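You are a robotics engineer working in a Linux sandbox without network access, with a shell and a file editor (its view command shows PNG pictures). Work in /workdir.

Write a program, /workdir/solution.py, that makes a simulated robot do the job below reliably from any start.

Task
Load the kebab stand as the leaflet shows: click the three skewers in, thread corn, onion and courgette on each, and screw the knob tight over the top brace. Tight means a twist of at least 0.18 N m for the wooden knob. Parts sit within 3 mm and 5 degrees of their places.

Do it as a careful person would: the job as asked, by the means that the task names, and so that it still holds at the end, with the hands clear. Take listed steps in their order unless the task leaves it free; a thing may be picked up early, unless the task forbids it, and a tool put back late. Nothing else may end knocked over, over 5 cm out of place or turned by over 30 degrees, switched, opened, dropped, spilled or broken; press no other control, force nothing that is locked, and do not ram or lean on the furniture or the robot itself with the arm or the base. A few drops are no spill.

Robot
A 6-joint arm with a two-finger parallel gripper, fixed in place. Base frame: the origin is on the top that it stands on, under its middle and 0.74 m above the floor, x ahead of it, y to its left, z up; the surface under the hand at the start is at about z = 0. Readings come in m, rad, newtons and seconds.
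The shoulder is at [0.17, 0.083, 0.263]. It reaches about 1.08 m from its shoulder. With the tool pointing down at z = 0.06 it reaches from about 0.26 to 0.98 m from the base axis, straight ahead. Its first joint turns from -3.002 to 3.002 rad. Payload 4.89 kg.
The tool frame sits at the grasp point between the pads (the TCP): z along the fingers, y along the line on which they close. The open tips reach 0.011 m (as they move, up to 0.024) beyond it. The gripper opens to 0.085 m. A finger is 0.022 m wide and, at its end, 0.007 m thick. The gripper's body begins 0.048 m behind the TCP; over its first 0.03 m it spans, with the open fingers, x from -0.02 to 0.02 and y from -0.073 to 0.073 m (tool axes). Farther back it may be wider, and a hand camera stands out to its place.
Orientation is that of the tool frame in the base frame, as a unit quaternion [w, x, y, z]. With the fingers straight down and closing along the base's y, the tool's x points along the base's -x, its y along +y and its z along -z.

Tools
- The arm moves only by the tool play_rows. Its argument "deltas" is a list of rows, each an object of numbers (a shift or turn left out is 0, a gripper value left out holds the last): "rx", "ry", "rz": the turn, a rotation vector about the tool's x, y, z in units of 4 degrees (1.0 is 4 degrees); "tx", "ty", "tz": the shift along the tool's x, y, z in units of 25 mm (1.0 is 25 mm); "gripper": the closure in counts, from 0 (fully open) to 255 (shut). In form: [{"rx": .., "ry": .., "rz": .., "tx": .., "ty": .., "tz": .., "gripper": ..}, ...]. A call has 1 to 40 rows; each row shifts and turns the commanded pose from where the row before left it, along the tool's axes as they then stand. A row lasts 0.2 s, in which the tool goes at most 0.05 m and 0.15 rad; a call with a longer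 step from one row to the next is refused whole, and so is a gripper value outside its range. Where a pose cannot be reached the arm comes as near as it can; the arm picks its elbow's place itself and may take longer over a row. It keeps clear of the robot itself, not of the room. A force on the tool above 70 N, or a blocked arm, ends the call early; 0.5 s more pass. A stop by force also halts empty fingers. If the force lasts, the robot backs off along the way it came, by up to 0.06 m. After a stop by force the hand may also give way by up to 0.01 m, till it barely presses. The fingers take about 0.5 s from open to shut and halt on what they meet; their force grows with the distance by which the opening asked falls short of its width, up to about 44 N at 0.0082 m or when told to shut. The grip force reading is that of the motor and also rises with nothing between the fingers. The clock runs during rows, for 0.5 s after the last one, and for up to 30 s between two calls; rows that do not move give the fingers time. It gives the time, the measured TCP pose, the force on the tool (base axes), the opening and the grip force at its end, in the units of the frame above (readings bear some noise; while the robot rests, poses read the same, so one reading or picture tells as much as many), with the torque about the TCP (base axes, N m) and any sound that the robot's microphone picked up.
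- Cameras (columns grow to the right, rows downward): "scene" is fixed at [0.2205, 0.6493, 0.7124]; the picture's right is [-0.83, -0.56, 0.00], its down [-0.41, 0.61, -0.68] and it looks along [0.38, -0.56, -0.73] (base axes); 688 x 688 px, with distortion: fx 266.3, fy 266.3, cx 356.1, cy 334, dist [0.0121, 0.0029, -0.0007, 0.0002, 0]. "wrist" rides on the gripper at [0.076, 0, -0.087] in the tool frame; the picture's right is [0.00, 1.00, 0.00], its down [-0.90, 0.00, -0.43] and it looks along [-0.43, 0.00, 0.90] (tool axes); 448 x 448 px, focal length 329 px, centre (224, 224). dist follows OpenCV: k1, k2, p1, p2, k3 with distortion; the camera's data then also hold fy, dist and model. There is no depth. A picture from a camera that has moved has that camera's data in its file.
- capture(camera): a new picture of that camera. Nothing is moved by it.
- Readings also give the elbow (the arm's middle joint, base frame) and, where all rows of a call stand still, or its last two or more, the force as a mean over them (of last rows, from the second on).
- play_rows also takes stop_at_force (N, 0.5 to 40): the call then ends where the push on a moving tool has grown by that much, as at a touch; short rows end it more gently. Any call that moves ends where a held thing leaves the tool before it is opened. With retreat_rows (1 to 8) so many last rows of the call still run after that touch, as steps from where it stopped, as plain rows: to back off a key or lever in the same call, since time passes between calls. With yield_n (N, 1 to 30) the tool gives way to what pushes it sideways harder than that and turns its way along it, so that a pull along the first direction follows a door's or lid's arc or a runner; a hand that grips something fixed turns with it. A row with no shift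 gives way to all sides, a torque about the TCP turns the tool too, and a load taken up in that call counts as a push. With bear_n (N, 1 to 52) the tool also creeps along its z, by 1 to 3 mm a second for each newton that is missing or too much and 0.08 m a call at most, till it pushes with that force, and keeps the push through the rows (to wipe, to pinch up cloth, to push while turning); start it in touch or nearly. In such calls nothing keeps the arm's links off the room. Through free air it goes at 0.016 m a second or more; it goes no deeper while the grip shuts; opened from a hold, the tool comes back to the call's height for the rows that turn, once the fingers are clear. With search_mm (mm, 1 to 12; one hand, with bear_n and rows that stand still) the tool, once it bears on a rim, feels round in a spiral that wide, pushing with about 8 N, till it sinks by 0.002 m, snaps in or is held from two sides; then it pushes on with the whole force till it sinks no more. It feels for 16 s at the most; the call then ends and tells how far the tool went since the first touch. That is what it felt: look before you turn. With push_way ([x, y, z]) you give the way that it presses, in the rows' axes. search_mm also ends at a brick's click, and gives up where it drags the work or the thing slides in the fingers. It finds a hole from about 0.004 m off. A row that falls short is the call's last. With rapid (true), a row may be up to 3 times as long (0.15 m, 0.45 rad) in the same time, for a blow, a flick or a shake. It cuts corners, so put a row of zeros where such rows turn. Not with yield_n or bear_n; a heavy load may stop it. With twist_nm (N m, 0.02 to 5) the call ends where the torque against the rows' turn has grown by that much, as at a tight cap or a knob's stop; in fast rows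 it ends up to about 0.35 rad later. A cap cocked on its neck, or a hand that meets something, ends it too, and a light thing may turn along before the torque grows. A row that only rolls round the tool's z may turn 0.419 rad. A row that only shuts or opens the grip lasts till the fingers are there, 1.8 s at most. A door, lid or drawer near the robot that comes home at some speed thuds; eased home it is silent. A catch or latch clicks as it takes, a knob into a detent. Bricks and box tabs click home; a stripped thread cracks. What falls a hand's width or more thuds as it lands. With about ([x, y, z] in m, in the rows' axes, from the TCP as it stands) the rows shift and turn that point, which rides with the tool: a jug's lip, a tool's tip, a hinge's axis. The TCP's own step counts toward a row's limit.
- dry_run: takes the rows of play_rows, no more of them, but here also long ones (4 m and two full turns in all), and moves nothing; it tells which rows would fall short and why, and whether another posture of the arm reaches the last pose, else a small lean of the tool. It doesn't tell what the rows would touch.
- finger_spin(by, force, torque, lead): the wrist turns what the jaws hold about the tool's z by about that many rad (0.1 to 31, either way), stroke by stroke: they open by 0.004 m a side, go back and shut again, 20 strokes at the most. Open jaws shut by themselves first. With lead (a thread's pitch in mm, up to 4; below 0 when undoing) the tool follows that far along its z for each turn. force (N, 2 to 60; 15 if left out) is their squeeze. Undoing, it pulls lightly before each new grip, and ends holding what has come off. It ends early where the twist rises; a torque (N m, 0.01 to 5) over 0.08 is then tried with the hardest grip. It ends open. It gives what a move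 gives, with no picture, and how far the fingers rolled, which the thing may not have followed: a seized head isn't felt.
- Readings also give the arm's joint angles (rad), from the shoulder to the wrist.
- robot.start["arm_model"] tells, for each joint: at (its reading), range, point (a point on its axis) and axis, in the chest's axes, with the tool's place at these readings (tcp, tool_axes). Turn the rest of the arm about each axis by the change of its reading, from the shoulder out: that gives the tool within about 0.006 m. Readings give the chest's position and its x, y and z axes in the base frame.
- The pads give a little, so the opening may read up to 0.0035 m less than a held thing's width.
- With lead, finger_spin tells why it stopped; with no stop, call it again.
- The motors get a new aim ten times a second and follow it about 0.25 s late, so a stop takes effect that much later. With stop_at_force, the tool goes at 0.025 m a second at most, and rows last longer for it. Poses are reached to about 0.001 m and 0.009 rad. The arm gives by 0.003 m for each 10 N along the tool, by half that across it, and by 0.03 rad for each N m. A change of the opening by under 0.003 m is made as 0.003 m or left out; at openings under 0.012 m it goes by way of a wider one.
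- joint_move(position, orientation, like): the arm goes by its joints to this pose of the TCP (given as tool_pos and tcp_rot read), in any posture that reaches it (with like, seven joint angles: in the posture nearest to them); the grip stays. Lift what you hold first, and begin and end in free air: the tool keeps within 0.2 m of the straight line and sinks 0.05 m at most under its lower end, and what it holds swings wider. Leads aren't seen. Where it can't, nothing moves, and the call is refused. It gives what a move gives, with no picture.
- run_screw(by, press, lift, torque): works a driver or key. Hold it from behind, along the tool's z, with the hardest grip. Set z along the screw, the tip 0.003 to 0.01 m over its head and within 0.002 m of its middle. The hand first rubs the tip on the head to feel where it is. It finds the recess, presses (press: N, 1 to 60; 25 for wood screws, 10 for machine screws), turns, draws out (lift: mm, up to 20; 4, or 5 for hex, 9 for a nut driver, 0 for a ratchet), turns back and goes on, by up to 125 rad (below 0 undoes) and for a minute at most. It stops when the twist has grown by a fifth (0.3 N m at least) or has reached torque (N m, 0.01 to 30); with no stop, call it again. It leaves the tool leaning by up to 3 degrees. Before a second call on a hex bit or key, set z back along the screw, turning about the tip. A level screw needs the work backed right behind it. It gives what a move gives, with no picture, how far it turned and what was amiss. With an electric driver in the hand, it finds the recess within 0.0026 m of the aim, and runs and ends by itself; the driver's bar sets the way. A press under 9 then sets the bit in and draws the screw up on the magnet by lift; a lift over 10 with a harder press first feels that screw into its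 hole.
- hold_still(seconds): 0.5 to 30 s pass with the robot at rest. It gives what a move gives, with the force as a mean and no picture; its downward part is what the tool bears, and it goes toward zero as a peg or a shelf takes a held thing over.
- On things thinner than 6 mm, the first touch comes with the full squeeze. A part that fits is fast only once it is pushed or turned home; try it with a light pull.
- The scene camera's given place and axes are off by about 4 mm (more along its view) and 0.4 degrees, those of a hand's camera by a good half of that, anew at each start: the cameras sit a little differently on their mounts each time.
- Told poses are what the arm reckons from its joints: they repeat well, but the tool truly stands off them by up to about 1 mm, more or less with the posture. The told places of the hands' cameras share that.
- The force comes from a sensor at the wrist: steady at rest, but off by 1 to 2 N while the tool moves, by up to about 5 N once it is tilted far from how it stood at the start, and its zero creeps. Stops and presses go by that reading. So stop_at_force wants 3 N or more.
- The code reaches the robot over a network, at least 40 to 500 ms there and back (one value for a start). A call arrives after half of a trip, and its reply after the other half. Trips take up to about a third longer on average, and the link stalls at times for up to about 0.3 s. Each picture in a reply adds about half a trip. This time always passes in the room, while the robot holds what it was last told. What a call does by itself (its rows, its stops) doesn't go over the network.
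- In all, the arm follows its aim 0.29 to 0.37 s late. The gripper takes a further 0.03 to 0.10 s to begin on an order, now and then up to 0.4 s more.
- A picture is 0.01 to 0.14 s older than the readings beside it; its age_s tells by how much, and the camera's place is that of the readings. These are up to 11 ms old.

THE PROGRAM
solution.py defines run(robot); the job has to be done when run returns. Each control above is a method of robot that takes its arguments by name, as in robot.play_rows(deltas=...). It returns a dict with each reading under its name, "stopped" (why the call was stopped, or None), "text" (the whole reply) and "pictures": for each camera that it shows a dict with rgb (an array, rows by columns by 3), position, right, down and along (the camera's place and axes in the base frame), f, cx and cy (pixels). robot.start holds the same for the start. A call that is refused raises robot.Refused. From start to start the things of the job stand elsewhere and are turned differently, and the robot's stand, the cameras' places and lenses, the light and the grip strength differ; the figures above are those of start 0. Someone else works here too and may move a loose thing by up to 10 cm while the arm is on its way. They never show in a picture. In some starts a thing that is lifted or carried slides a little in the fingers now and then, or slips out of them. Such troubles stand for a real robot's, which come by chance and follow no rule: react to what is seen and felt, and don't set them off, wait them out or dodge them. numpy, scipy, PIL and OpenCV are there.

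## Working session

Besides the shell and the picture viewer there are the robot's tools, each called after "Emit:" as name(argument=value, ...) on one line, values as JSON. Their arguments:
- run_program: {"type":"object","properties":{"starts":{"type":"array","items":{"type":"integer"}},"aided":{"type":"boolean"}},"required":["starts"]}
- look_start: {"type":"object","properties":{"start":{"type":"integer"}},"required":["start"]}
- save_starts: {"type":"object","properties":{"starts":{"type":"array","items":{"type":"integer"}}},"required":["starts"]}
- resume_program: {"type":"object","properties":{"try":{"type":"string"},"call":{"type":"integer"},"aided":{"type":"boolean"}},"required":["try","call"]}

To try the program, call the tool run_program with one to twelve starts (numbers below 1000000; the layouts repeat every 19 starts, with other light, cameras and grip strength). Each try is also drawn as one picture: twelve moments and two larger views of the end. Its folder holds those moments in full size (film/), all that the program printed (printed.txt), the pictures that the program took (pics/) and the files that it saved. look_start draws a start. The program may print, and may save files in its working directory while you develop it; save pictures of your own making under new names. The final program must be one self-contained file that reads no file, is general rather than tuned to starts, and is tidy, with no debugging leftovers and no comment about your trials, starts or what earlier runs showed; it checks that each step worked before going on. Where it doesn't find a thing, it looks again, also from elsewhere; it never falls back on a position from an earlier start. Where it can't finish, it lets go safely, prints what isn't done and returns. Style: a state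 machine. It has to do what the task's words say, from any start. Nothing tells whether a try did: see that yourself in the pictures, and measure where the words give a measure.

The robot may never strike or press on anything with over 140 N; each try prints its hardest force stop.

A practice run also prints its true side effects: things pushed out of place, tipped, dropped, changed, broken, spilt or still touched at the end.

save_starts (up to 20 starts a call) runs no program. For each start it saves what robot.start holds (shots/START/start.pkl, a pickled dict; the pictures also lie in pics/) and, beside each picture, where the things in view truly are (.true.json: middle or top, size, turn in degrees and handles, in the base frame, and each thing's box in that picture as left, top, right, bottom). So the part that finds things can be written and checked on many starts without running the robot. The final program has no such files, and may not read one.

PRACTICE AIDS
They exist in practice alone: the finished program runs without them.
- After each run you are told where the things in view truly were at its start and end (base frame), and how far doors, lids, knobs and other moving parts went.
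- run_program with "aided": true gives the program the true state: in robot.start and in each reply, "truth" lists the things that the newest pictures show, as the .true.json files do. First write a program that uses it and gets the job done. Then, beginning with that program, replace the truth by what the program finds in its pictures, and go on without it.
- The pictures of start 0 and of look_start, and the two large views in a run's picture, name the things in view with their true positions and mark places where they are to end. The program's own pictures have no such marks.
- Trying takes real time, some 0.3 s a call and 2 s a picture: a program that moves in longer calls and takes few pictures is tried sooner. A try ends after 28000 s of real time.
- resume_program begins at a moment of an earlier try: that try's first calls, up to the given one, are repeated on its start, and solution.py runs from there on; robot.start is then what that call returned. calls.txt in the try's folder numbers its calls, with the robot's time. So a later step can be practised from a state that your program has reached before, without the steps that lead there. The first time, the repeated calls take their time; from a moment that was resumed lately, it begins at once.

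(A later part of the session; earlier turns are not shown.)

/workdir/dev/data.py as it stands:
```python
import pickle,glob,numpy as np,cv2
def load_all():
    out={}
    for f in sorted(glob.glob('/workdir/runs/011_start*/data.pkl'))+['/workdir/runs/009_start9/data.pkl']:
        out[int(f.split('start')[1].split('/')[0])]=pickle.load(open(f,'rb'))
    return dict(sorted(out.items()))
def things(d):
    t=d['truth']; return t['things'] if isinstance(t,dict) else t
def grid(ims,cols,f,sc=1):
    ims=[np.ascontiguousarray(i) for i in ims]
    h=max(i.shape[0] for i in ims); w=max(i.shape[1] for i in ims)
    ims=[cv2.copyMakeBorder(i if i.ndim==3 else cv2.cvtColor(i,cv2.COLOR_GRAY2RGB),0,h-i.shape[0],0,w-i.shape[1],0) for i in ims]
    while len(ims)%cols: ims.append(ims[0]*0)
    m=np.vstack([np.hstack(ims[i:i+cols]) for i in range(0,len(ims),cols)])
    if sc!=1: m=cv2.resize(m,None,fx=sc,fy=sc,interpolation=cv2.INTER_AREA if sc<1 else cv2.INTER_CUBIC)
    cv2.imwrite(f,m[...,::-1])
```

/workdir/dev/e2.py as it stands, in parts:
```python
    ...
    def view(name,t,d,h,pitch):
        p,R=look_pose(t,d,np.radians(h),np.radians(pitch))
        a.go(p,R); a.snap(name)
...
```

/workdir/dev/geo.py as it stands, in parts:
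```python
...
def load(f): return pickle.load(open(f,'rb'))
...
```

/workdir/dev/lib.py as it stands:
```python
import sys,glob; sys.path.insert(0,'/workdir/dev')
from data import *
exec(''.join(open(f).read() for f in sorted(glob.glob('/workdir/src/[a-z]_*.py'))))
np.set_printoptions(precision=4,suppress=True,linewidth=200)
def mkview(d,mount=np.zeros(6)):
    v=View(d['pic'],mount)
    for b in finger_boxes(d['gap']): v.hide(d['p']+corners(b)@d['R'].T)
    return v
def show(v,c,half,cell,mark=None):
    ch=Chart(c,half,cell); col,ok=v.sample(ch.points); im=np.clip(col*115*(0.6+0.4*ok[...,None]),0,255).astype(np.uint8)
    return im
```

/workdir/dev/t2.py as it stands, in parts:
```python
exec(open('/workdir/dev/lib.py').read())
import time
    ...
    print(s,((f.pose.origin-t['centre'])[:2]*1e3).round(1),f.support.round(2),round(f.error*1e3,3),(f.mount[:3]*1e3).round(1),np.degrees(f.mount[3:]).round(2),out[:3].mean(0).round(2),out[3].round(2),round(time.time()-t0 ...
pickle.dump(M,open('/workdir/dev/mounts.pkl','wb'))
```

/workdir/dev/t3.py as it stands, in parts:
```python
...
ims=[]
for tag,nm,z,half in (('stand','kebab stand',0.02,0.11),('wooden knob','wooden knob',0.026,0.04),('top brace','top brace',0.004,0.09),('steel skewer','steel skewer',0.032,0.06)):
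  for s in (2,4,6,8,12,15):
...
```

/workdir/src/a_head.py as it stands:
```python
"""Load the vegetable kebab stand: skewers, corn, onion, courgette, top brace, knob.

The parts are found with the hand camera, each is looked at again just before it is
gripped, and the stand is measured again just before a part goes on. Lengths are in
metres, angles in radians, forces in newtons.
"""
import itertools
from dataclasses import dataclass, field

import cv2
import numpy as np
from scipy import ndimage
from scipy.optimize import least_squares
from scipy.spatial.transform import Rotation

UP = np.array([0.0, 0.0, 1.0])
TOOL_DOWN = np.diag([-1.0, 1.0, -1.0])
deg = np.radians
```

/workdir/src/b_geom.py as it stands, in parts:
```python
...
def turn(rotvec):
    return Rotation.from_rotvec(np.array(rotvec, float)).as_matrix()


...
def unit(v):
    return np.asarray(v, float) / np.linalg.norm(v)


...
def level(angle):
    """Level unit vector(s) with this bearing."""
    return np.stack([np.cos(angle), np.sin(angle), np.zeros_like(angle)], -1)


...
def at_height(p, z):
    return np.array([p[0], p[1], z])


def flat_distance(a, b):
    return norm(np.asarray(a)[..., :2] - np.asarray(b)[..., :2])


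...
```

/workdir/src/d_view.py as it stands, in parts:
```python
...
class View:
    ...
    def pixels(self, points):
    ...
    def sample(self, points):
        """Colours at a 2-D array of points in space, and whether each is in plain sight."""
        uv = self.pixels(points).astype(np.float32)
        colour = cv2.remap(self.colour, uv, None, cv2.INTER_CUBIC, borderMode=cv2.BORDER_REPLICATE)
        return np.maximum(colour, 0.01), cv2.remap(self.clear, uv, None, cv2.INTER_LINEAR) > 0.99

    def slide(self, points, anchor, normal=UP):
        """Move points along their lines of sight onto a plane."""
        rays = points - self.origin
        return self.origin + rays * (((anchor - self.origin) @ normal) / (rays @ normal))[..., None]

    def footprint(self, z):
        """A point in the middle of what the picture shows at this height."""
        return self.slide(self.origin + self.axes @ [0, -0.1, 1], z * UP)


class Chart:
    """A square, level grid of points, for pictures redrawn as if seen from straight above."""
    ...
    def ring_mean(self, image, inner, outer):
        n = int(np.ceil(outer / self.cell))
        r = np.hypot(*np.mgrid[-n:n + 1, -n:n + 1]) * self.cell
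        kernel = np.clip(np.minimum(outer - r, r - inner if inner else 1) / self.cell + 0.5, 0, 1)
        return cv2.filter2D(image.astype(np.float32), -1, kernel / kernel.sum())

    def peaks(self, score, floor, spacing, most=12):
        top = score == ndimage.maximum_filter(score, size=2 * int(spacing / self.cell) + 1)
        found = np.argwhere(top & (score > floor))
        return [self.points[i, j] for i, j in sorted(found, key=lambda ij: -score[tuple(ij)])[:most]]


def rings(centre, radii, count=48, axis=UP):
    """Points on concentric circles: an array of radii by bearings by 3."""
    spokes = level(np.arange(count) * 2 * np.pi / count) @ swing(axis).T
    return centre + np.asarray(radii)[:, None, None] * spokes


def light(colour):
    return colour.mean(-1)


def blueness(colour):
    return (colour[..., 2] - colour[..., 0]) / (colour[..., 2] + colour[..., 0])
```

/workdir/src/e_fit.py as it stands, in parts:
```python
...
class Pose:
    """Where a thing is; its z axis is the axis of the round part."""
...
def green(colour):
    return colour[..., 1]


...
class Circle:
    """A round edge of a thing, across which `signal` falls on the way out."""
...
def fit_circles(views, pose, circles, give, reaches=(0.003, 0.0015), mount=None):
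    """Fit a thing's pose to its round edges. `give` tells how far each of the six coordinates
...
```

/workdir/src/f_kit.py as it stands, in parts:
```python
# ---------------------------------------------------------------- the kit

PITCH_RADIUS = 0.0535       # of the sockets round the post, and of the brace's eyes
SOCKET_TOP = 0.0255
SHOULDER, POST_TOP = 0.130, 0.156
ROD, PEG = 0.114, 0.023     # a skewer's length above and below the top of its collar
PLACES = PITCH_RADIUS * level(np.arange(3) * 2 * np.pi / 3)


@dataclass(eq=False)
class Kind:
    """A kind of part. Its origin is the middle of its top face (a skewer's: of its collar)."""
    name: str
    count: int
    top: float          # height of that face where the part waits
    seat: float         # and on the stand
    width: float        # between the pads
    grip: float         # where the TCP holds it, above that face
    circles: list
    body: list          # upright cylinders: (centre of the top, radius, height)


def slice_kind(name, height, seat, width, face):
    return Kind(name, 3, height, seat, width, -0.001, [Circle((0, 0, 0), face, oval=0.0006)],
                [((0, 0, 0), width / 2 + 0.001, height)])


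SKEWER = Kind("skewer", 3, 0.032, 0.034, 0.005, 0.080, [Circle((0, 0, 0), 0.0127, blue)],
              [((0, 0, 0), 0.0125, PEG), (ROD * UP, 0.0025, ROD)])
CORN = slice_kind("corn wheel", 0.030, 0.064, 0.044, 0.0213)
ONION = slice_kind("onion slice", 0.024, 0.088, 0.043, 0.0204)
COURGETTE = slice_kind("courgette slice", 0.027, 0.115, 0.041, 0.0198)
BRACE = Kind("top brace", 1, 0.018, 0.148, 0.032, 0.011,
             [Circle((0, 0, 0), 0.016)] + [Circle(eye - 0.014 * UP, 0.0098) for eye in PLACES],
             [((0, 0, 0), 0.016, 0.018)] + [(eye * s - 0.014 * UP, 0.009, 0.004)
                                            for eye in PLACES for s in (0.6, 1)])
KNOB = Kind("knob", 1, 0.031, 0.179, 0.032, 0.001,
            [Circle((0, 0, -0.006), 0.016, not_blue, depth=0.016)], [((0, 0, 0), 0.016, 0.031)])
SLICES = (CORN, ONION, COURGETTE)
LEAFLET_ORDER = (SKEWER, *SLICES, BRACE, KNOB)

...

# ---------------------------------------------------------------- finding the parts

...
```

View /workdir/dev/v.png

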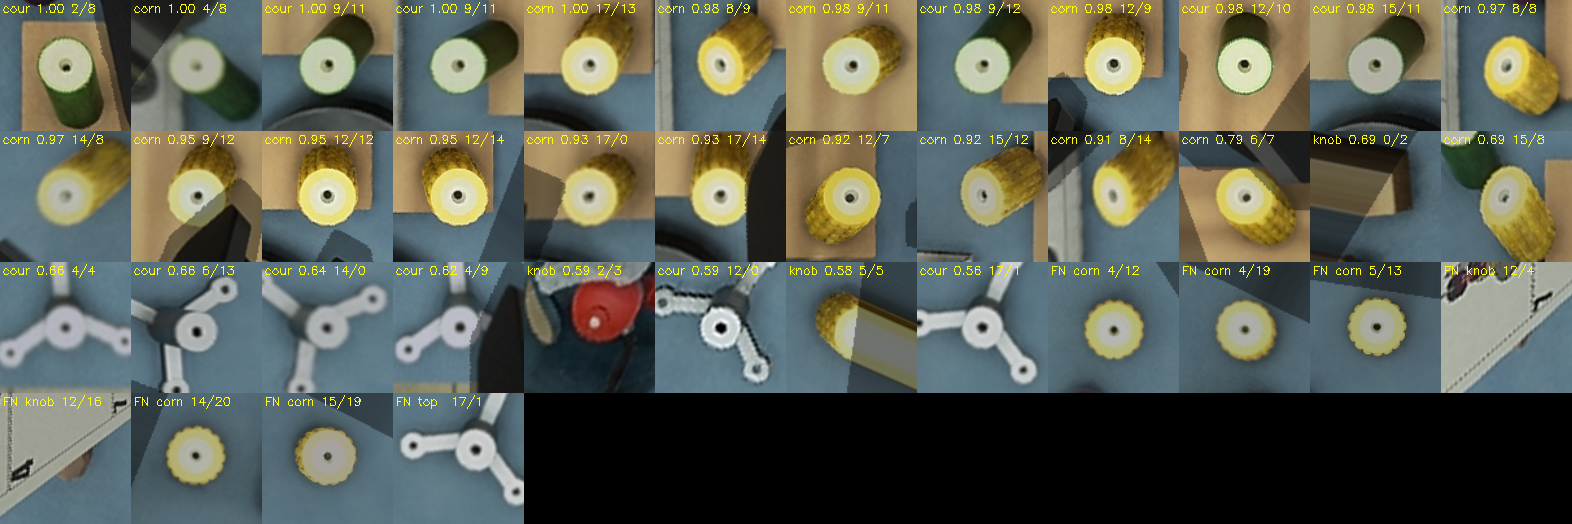

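```bash
cd /workdir && python3 - <<'EOF'
s=open('/workdir/src/f_kit.py').read()
a=s.index("# ---------------------------------------------------------------- finding")
s='''# ---------------------------------------------------------------- the kit

PITCH_RADIUS = 0.0535       # of the sockets round the post, and of the brace's eyes
PLACES = PITCH_RADIUS * level(np.arange(3) * 2 * np.pi / 3)
TRAY_RADIUS, SOCKET_TOP, POST_TOP = 0.0888, 0.0255, 0.156
ROD, PEG = 0.114, 0.023     # a skewer's length above and below the top of its collar
BOARD_TOP = 0.008


@dataclass(eq=False)
class Kind:
    """A kind of part. Its origin is the middle of its top face (a skewer's: of its collar)."""
    name: str
    count: int
    top: float          # height of that face where the part waits
    seat: float         # and on the stand
    width: float        # between the pads
    grip: float         # where the TCP holds it, above that face
    circles: list
    body: list          # upright cylinders: (centre of the top, radius, height)

    @property
    def depth(self):
        return self.body[0][2]


def slice_kind(name, height, seat, width, grip, face):
    return Kind(name, 3, height, seat, width, grip, [Circle((0, 0, 0), face, oval=0.0006)],
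                [((0, 0, 0), width / 2 + 0.001, height)])


SKEWER = Kind("skewer", 3, 0.032, 0.034, 0.005, 0.072, [Circle((0, 0, 0), 0.0129, blue)],
              [((0, 0, 0), 0.0125, PEG), (ROD * UP, 0.0025, ROD)])
CORN = slice_kind("corn wheel", 0.030, 0.064, 0.044, 0.004, 0.0213)
ONION = slice_kind("onion slice", 0.024, 0.088, 0.043, 0.008, 0.0204)
COURGETTE = slice_kind("courgette slice", 0.027, 0.115, 0.041, 0.005, 0.0200)
BRACE = Kind("top brace", 1, 0.018, 0.148, 0.032, 0.012,
             [Circle((0, 0, 0), 0.0158)] + [Circle(eye - 0.014 * UP, 0.0098) for eye in PLACES],
             [((0, 0, 0), 0.016, 0.018)]
             + [(eye * out - 0.014 * UP, 0.009, 0.004) for eye in PLACES for out in (0.6, 1)])
KNOB = Kind("knob", 1, 0.031, 0.179, 0.032, 0.002,
            [Circle((0, 0, -0.006), 0.0154, not_blue, depth=0.016)], [((0, 0, 0), 0.016, 0.031)])
SLICES = (CORN, ONION, COURGETTE)
LEAFLET_ORDER = (SKEWER, *SLICES, BRACE, KNOB)


def surface(pose, body):
    """Points on the walls of a thing's cylinders."""
    return pose.point(np.vstack([
        rings(np.array(top) - drop * UP, [radius], max(6, int(radius * 900)))[0]
        for top, radius, height in body for drop in np.linspace(0, height, 2 + int(height / 0.01))]))


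@dataclass(eq=False)
class Part:
    kind: Kind
    pose: Pose

    def surface(self):
        return surface(self.pose, self.kind.body)


class Stand:
    """The stand's pose, and the parts that have been seen to sit on it."""

    def __init__(self, pose):
        self.pose = pose
        self.loads = []     # (kind, place) in the order of loading; the post is place None

    def seat(self, kind, place):
        offset = 0 if place is None else PLACES[place]
        return Pose(self.pose.point(offset + kind.seat * UP), self.pose.axes)

    def uppermost(self, place):
        return next((kind for kind, at in reversed(self.loads) if at == place), None)

    def circles(self):
        """The tray's rim and whatever is uppermost at each socket."""
        circles = [Circle((0, 0, 0.018), TRAY_RADIUS, not_blue)]
        for place, offset in enumerate(PLACES):
            kind = self.uppermost(place)
            circles.append(replace(kind.circles[0], centre=offset + kind.seat * UP) if kind
                           else Circle(offset + SOCKET_TOP * UP, 0.0103))
        return circles

    def surface(self):
        body = [(0.02 * UP, TRAY_RADIUS, 0.02), (POST_TOP * UP, 0.006, POST_TOP)]
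        return np.vstack([surface(self.pose, body)]
                         + [surface(self.seat(*load), load[0].body) for load in self.loads])


# ---------------------------------------------------------------- finding things

def is_table(colour):
    return blueness(colour) > 0.08


def which_slice(view, pose):
    """Corn is yellow round a pale core; an onion's skin is purple, a courgette's green."""
    colour = view.sample(rings(pose.origin, [0.008, 0.016, 0.020], axis=pose.axis))[0]
    core, outer, skin = np.median(colour / colour[..., 1:2], 1)
    if skin[0] + skin[2] > 1.96:
        return ONION
    return CORN if core[2] - outer[2] > 0.04 else COURGETTE


def spoke_bearing(view, centre):
    """The bearing of one of the brace's three bright arms."""
    bright = light(view.sample(rings(centre, np.linspace(0.03, 0.06, 8), 120))[0]).mean(0)
    return -np.angle(np.fft.fft(bright)[3]) / 3


def candidates(view, chart):
    """Spots in a picture that look like loose parts: (kind, point); any slice counts as onion."""
    colour, clear = view.sample(chart.points)
    red, grn, blu = np.moveaxis(colour, -1, 0)
    bright, table, mean = light(colour), is_table(colour), chart.ring_mean
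    wood = (red > 1.04 * grn) & (blu < 0.88 * grn)
    brown = (red > grn) & (red > 1.12 * blu) & (bright < 1.3)
    core, face = mean(bright, 0.006, 0.0115), mean(bright, 0.012, 0.017)
    hole = (core - mean(bright, 0, 0.003)) * (core > 1.15)
    collar = mean(blu, 0.004, 0.011)
    scores = (
        (BRACE, hole * (mean(table, 0.018, 0.040) > 0.5) * (mean(bright, 0.017, 0.02) < 0.85 * core), 0.2),
        (ONION, hole * (face > 1.15) * (face - mean(bright, 0.024, 0.029) > 0.15), 0.2),
        (SKEWER, (collar - mean(blu, 0.014, 0.019)) * (collar > 1.15)
         * (mean(wood, 0.015, 0.022) > 0.6), 0.3),
        (KNOB, mean(brown, 0, 0.021) * (mean(brown, 0, 0.011) > 0.8)
         * (mean(table, 0.024, 0.032) > 0.55), 0.4))
    in_sight = (mean(clear, 0, 0.022) > 0.92) & (view.slant(chart.points) < deg(48))
    return [(kind, point) for kind, score, floor in scores
            for point in chart.peaks(score * in_sight, floor, 0.016)]


def fit_part(views, kind, pose, rise=0.0, tilt=0.0, reaches=(0.0035, 0.0012)):
    """Fit a part's pose to the pictures; None if they do not show such a part there."""
    fit = fit_circles(views, pose, kind.circles,
                      [0.003, 0.003, rise, tilt, tilt, 0.05 * (kind is BRACE)], reaches)
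    sound = fit.support.mean() > 0.6 and abs(fit.radii[0] - kind.circles[0].radius) < 0.0016
    return fit.pose if sound else None


def find_parts(view, chart):
    """The loose parts that one picture shows within a chart."""
    parts = []
    for kind, point in candidates(view, chart):
        if any(flat_distance(view.slide(point, part.pose.origin), part.pose.origin) < 0.02
               for part in parts):
            continue
        if kind in SLICES:
            rough = fit_circles([view], Pose(point), kind.circles, [0.003, 0.003, 0, 0.1, 0.1, 0],
                                (0.0035,)).pose
            kind = which_slice(view, rough)
            guess = Pose(view.slide(rough.origin, (kind.top + BOARD_TOP / 2) * UP), rough.axes)
        else:
            middle = view.slide(point, (0.017 if kind is KNOB else kind.top) * UP)
            yaw = spoke_bearing(view, at_height(middle, 0.004)) if kind is BRACE else 0.0
            guess = Pose(at_height(middle, kind.top), turn(yaw * UP))
        pose = fit_part([view], kind, guess, tilt=0.1 * (kind in SLICES))
        if pose:
            parts.append(Part(kind, pose))
    return parts


def measure_part(views, sightings, kind):
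    """A part's pose from several pictures, given where each of them alone shows it."""
    sight = [unit(pose.origin - view.origin) for view, pose in zip(views, sightings)]
    across = [np.eye(3) - np.outer(way, way) for way in sight]
    centre = np.linalg.solve(sum(across), sum(a @ pose.origin for a, pose in zip(across, sightings)))
    guess = Pose(centre, turn(sightings[-1].yaw * UP))
    pose = fit_part(views, kind, guess, 0.005, 0.2 * (kind in SLICES), (0.003, 0.0015, 0.001))
    if pose and pose.tilt < deg(5):
        floor = min((0, BOARD_TOP), key=lambda z: abs(z + kind.top - pose.origin[2]))
        lying = abs(floor + kind.top - pose.origin[2]) < 0.003
        flat = Pose(views[-1].slide(pose.origin, (floor + kind.top) * UP) if lying else pose.origin,
                    turn(pose.yaw * UP))
        pose = fit_part(views[-1:], kind, flat, reaches=(0.0015,))
    return pose


def fit_stand(view, stand, guess):
    fit = fit_circles([view], guess, stand.circles(), [0.005, 0.005, 0, 0, 0, 0.1],
                      (0.005, 0.003, 0.0012))
    return fit.pose if fit.support[0] > 0.25 and np.sort(fit.support[1:])[1] > 0.5 else None


def find_stand(view, stand, centre, half):
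    """Search a picture for the dark tray, and turn the stand till its three tops match."""
    chart = Chart(at_height(centre, 0.018), half, 0.002)
    colour, clear = view.sample(chart.points)
    dark = (light(colour) < 0.8) & ~is_table(colour) & clear

    def share(mask, inner, outer):
        return chart.ring_mean(mask & clear, inner, outer) / (chart.ring_mean(clear, inner, outer) + 0.1)

    score = share(dark, 0.066, 0.088) * share(~dark, 0.089, 0.10)
    for point in chart.peaks(score, 0.3, 0.05, 3):
        def brightness(pose):
            return sum(light(view.sample(rings(pose.point(c.centre), [0.75 * c.radius], 16))[0]).mean()
                       - light(view.sample(rings(pose.point(c.centre), [c.radius + 0.004], 16))[0]).mean()
                       for c in stand.circles()[1:])

        rim = fit_circles([view], Pose(at_height(point, 0)), stand.circles()[:1],
                          [0.01, 0.01, 0, 0, 0, 0], (0.008, 0.003)).pose
        turns = [Pose(rim.origin, turn((stand.pose.yaw + yaw) * UP)) for yaw in deg(np.arange(-57, 61, 3))]
        pose = fit_stand(view, stand, max(turns, key=brightness))
        if pose:
            return pose
    return None
'''
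open('/workdir/src/f_kit.py','w').write(s)
s=open('/workdir/src/d_view.py').read()
s=s.replace('''    def footprint(self, z):''','''    def slant(self, points):
        """How far from the vertical the lines of sight to these points are."""
        return np.arctan2(flat_distance(points, self.origin), self.origin[2] - points[..., 2])

    def footprint(self, z):''')
open('/workdir/src/d_view.py','w').write(s)
EOF
sed -i 's/import dataclass, field/import dataclass, field, replace/' src/a_head.py
cat > dev/t4.py <<'EOF'
exec(open('/workdir/dev/lib.py').read())
import time
A=load_all(); M=pickle.load(open('/workdir/dev/mounts.pkl','rb'))
NM={'steel skewer':SKEWER,'corn wheel':CORN,'onion slice':ONION,'courgette slice':COURGETTE,'top brace':BRACE,'wooden knob':KNOB}
FP=[]; FN=[]; t0=time.time(); n=0; ok=0; E={}
for s,D in A.items():
    prev=None
    for i,d in enumerate(D):
        v=mkview(d,M.get(s,np.zeros(6))); n+=1
        ch=Chart(v.footprint(0.027),0.33,0.0015)
        found=find_parts(v,ch)
        T=[(NM[t['name']],at_height(t['centre'],0.03),t) for t in things(d) if t['name'] in NM]
        for p in found:
            m=[c for k,c,t in T if k is p.kind and flat_distance(c,p.pose.origin)<(0.03 if k is BRACE else 0.015)]
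            if not m: FP.append((0,p.kind.name,s,i,show(v,p.pose.origin,0.05,0.001)))
            else: ok+=1
        for k,c,t in T:
            if v.sample(rings(c,[0.001,0.07 if k is BRACE else 0.024]))[1].all() and v.slant(c)<deg(45) and not any(p.kind is k and flat_distance(c,p.pose.origin)<0.03 for p in found):
                FN.append((k.name,s,i,show(v,c,0.05,0.001)))
        st=[t for t in things(d) if t['name']=='kebab stand']
        g=find_stand(v,Stand(Pose(np.zeros(3))),v.footprint(0.02),0.33)
        if g and not(st and flat_distance(g.origin,st[0]['centre'])<0.008): FP.append((0,'stand',s,i,show(v,g.origin,0.1,0.002)))
        if not g and st and v.sample(rings(at_height(st[0]['centre'],0.02),[0.065]))[1].all() and v.slant(at_height(st[0]['centre'],0))<deg(40): FN.append(('stand',s,i,show(v,at_height(st[0]['centre'],0.02),0.1,0.002)))
        if prev and prev[0]==d['tag'] and d['tag'] in NM and s:
            for p in found:
                q=[q for q in prev[2] if q.kind is p.kind and flat_distance(q.pose.origin,p.pose.origin)<0.02]
                t=[t for k,c,t in T if k is p.kind and flat_distance(c,p.pose.origin)<0.03]
                if q and t and p.kind is NM[d['tag']]:
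                    t=t[0]; m=measure_part([prev[1],v],[q[0].pose,p.pose],p.kind)
                    if m is None: print('none',s,i,p.kind.name); continue
                    if t['tilt']>2 or m.tilt>0: print(s,p.kind.name,t['tilt'],np.degrees(m.tilt).round(1),((m.point([0,0,-p.kind.top/2])-t['centre'])*1e3).round(1))
                    else: E.setdefault(p.kind.name,[]).append([flat_distance(m.origin,t['centre'])*1e3,(m.origin[2]-(0.032 if p.kind is SKEWER else t['foot_top_z'][1]))*1e3])
        prev=(d['tag'],v,found)
print((time.time()-t0)/n,ok,len(FP),len(FN))
for k,x in E.items(): print(k,len(x),np.percentile(x,[0,50,100],axis=0).T.round(1).tolist())
def lab(im,t): return cv2.putText(np.ascontiguousarray(cv2.resize(im,None,fx=1.3,fy=1.3)),t,(2,12),0,0.4,(255,255,0))
grid([lab(x[4],'%s %d/%d'%(x[1][:4],x[2],x[3])) for x in FP[:36]]+[lab(x[3],'FN %s %d/%d'%(x[0][:4],x[1],x[2])) for x in FN[:36]],12,'dev/v.png')
EOF
python3 dev/t4.py
```

```text
2 corn wheel 13 18.2 [1.1 0.4 2.2]
2 corn wheel 0 7.1 [-0.9 -2.5  3.3]
2 onion slice 14 15.2 [-0.6 -0.7  2.2]
2 top brace 0 0.0 [ -7.6 -11.7   0. ]
4 corn wheel 0 5.8 [0.8 1.2 1.2]
4 courgette slice 0 0.0 [ 1.   0.5 -0.5]
5 onion slice 15 15.9 [-0.1  2.3  1.8]
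6 top brace 0 0.0 [ 4.6 10.9  0. ]
8 corn wheel 16 10.6 [-0.3 -1.8 -0.9]
8 onion slice 12 11.7 [ 0.1 -0.3  2.9]
9 onion slice 17 17.0 [2.1 0.  1.1]
9 courgette slice 12 13.2 [1.3 0.3 1.6]
12 corn wheel 14 14.6 [1.2 2.  3.2]
12 corn wheel 11 7.5 [ 0.3 -0.4 -0.8]
12 onion slice 0 0.0 [0.9 1.  3.3]
12 onion slice 0 0.0 [ 1.7  1.3 -0. ]
14 onion slice 0 0.0 [-2.8  0.1  0. ]
15 corn wheel 14 17.3 [-1.6  1.3  3.6]
15 onion slice 12 12.1 [-2.1 -0.2  2.4]
15 onion slice 0 0.0 [-0.1 -1.3 -0. ]
15 courgette slice 0 5.8 [-0.9 -0.3  0.1]
17 corn wheel 12 12.7 [ 0.3 -2.   3.2]
17 courgette slice 18 18.4 [ 0.2 -1.9  1.5]
0.6222375698419876 907 1 4
onion slice 5 [[1.6, 2.2, 2.4], [-0.0, 0.0, 0.0]]
courgette slice 7 [[0.4, 1.4, 3.4], [-0.0, 0.0, 3.2]]
knob 9 [[0.2, 2.2, 4.3], [4.6, 8.0, 8.0]]
skewer 30 [[0.7, 1.8, 3.7], [-0.0, -0.0, 0.0]]
top brace 8 [[12.2, 12.9, 14.6], [-0.0, 0.0, 0.0]]
corn wheel 4 [[0.9, 2.2, 2.7], [-0.0, 0.0, 4.0]]
```

View /workdir/dev/v.png

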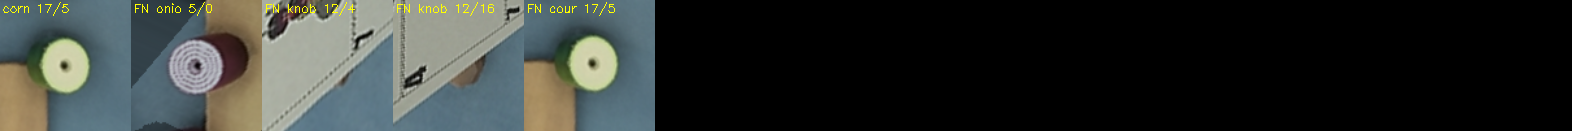

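```bash
cd /workdir && cat > dev/t5.py <<'EOF'
exec(open('/workdir/dev/lib.py').read())
A=load_all(); M=pickle.load(open('/workdir/dev/mounts.pkl','rb'))
V={s:[mkview(d,M[s]) for d in D] for s,D in A.items() if s}
S={}
for s,vs in V.items():
    t=[t for d in A[s][9:] for t in things(d) if t['name']=='wooden knob'][0]
    c=at_height(t['centre'],0.031)
    S[s]=(c,[v for v in vs[6:] if v.sample(rings(c,[0.001,0.03]))[1].all() and v.slant(c)<deg(42)])
for zt in (-0.001,-0.003,-0.005,-0.007):
  out=[]
  for dp in (0.008,0.012,0.016,0.02):
    r=[fit_circles(vs,Pose(c),[Circle((0,0,zt),0.0154,not_blue,depth=dp)],[.003,.003,.005,0,0,0],(0.004,0.002,0.001)) for s,(c,vs) in S.items() if len(vs)>2 and s!=12]
    out.append('%.3f %.2f z%.1f r%.1f'%(np.mean([f.error for f in r])*1e3,np.mean([f.support for f in r]),np.mean([f.pose.origin[2] for f in r])*1e3,np.mean([f.radii for f in r])*1e3))
  print(zt,out)
for name,circ in (('rim',CORN.circles),('core',[Circle((0,0,0),0.013,blue,oval=0.0004)]),('both',CORN.circles+[Circle((0,0,0),0.013,blue,oval=0.0004)])):
  out=[]
  for s,vs in V.items():
    for t in things(A[s][9]):
        if t['name']!='corn wheel': continue
        c=at_height(t['centre'],t['centre'][2]+0.015)
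        w=[v for v in vs[9:11] if v.sample(rings(c,[0.001,0.024]))[1].all()]
        if len(w)<2: continue
        p=[[q for q in find_parts(v,Chart(c,0.05,0.0015)) if flat_distance(q.pose.origin,c)<0.02] for v in w]
        if not all(p): continue
        f=fit_circles(w,Pose(at_height((p[0][0].pose.origin+p[1][0].pose.origin)/2,c[2])),circ,[.003,.003,.005,.2,.2,0],(0.003,0.0015,0.001))
        out.append('%d:%.0f z%.1f r%.1f s%.1f'%(t['tilt'],np.degrees(f.pose.tilt),(f.pose.origin[2]-c[2])*1e3,f.radii[-1]*1e3,f.support[-1]))
  print(name,out)
ims=[]
for s in (5,6,9):
    c,vs=S[s]; v=max(vs,key=lambda v:v.slant(c)); u=v.pixels(c).astype(int); ims.append(cv2.resize(v.picture['rgb'][max(0,u[1]-40):u[1]+40,max(0,u[0]-40):u[0]+40],None,fx=4,fy=4,interpolation=cv2.INTER_CUBIC))
grid(ims,3,'dev/v.png')
EOF
python3 dev/t5.py
```

```text
-0.001 ['0.440 0.74 z28.9 r16.3', '0.353 0.84 z30.0 r15.7', '0.315 0.90 z31.5 r15.2', '0.302 0.86 z32.9 r14.5']
-0.003 ['0.437 0.73 z30.9 r16.3', '0.352 0.84 z32.0 r15.7', '0.313 0.90 z33.5 r15.1', '0.303 0.86 z34.9 r14.5']
-0.005 ['0.437 0.73 z32.9 r16.3', '0.352 0.84 z34.0 r15.7', '0.312 0.91 z35.5 r15.1', '0.303 0.86 z36.9 r14.5']
-0.007 ['0.439 0.73 z34.9 r16.3', '0.352 0.84 z36.0 r15.7', '0.313 0.90 z37.5 r15.2', '0.300 0.86 z38.9 r14.5']
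rim ['13:19 z1.5 r21.8 s0.9', '0:6 z1.1 r21.6 s0.9', '0:4 z2.8 r21.0 s0.9', '0:2 z1.9 r21.0 s0.9', '16:11 z-1.1 r21.4 s0.8', '0:3 z1.4 r21.0 s1.0', '14:15 z2.6 r21.2 s0.8', '11:8 z-0.8 r22.3 s0.7', '0:3 z4.1 r21.1 s0.9', '14:18 z3.0 r21.4 s0.9', '12:13 z2.8 r21.0 s0.9']
core ['13:13 z1.3 r13.5 s1.0', '0:1 z1.8 r13.5 s1.0', '0:1 z2.4 r13.5 s1.0', '0:1 z2.1 r13.5 s1.0', '16:17 z1.4 r13.6 s1.0', '0:1 z2.2 r13.5 s1.0', '14:14 z1.7 r13.5 s1.0', '11:11 z2.3 r13.5 s1.0', '0:2 z2.7 r13.4 s1.0', '14:13 z1.9 r13.5 s1.0', '12:12 z1.8 r13.6 s1.0']
both ['13:16 z1.4 r13.6 s1.0', '0:0 z2.1 r13.5 s1.0', '0:2 z2.6 r13.4 s1.0', '0:0 z2.2 r13.5 s1.0', '16:19 z1.8 r13.6 s1.0', '0:1 z2.2 r13.5 s1.0', '14:15 z1.8 r13.5 s1.0', '11:12 z2.6 r13.5 s1.0', '0:2 z3.1 r13.4 s1.0', '14:15 z2.0 r13.6 s1.0', '12:12 z2.1 r13.6 s1.0']
```

View /workdir/dev/v.png

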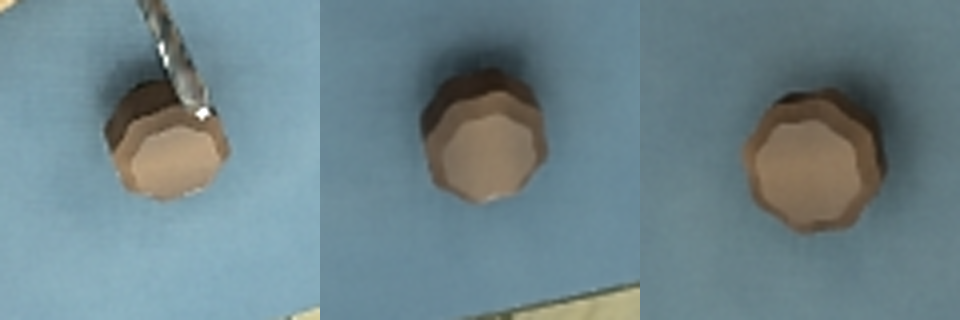

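```bash
cd /workdir && python3 - <<'EOF'
s=open('/workdir/src/f_kit.py').read()
s=s.replace('''def slice_kind(name, height, seat, width, grip, face):
    return Kind(name, 3, height, seat, width, grip, [Circle((0, 0, 0), face, oval=0.0006)],
                [((0, 0, 0), width / 2 + 0.001, height)])''','''def slice_kind(name, height, seat, width, grip, face, signal=green):
    return Kind(name, 3, height, seat, width, grip, [Circle((0, 0, 0), face, signal, face / 33)],
                [((0, 0, 0), width / 2 + 0.001, height)])''')
s=s.replace("0.004, 0.0213)","0.004, 0.0135, blue)    # by its pale core")
s=s.replace("Circle((0, 0, -0.006), 0.0154, not_blue, depth=0.016)","Circle((0, 0, -0.003), 0.0152, not_blue, depth=0.016)")
open('/workdir/src/f_kit.py','w').write(s)
EOF
cat > dev/t5.py <<'EOF'
exec(open('/workdir/dev/lib.py').read())
A=load_all()
NM={'steel skewer':SKEWER,'corn wheel':CORN,'onion slice':ONION,'courgette slice':COURGETTE,'top brace':BRACE,'wooden knob':KNOB}
for zs in (0.0255,0.0235):
  Z={}; M={}
  for s,D in A.items():
    if s==0: continue
    ds=[d for d in D if d['tag']=='stand']+[D[1]]; t=[t for t in things(ds[0]) if t['name']=='kebab stand'][0]
    circles=[Circle((0,0,zs-0.0078),TRAY_RADIUS,not_blue)]+[Circle(p+zs*UP,0.0103) for p in PLACES]
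    f=fit_circles([mkview(d) for d in ds],Pose(at_height(t['centre'],0),turn([0,0,deg(t['yaw']-90)])),circles,[.01,.01,0,0,0,.1],(0.005,0.003,0.0015),np.zeros(6)); M[s]=f.mount
    vs=[mkview(d,f.mount) for d in D[9:]]
    for t in things(D[9]):
        k=NM.get(t['name'])
        if not k or t['tilt']>1: continue
        z=0.032 if k is SKEWER else t['foot_top_z'][1]; c=at_height(t['centre'],z)
        w=[(v,[q for q in find_parts(v,Chart(c,0.06,0.0015)) if flat_distance(q.pose.origin,c)<0.02 and q.kind is k]) for v in vs if v.slant(c)<deg(38) and v.sample(rings(c,[0.03]))[1].all()]
        w=[(v,q[0]) for v,q in w if q]
        if len(w)<3: continue
        g=fit_circles([v for v,q in w],Pose(c if k is not BRACE else w[0][1].pose.origin,w[0][1].pose.axes if k is BRACE else np.eye(3)),k.circles,[.003,.003,.005,0,0,0.05*(k is BRACE)],(0.004,0.002,0.001))
        Z.setdefault(k.name,[]).append([(g.pose.origin[2]-z)*1e3,g.radii[0]*1e3])
  print(zs,np.mean(list(M.values()),0)*1e3,{k:(len(z),np.median(z,0).round(2).tolist(),np.std(z,0).round(2).tolist()) for k,z in Z.items()})
pickle.dump(M,open('/workdir/dev/mounts.pkl','wb'))
EOF
python3 dev/t5.py
```

```text
0.0255 [-1.0106  0.3553 -1.9365  0.4917  1.8824  1.5588] {'onion slice': (5, [1.56, 20.12], [0.46, 0.18]), 'courgette slice': (8, [1.69, 19.96], [0.59, 0.23]), 'top brace': (9, [1.61, 15.62], [0.33, 0.13]), 'skewer': (15, [2.01, 12.84], [0.39, 0.13]), 'knob': (6, [2.54, 15.12], [0.52, 0.13]), 'corn wheel': (3, [2.12, 13.5], [0.59, 0.05])}
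0.0235 [-1.051  -0.4289 -0.2079  0.6764  2.0574  1.4423] {'onion slice': (5, [-0.41, 20.12], [0.47, 0.18]), 'courgette slice': (8, [-0.25, 19.96], [0.57, 0.23]), 'top brace': (9, [-0.32, 15.63], [0.4, 0.15]), 'skewer': (18, [0.06, 12.83], [0.44, 0.12]), 'knob': (6, [0.46, 15.14], [0.44, 0.13]), 'corn wheel': (3, [0.2, 13.5], [0.56, 0.05])}
```

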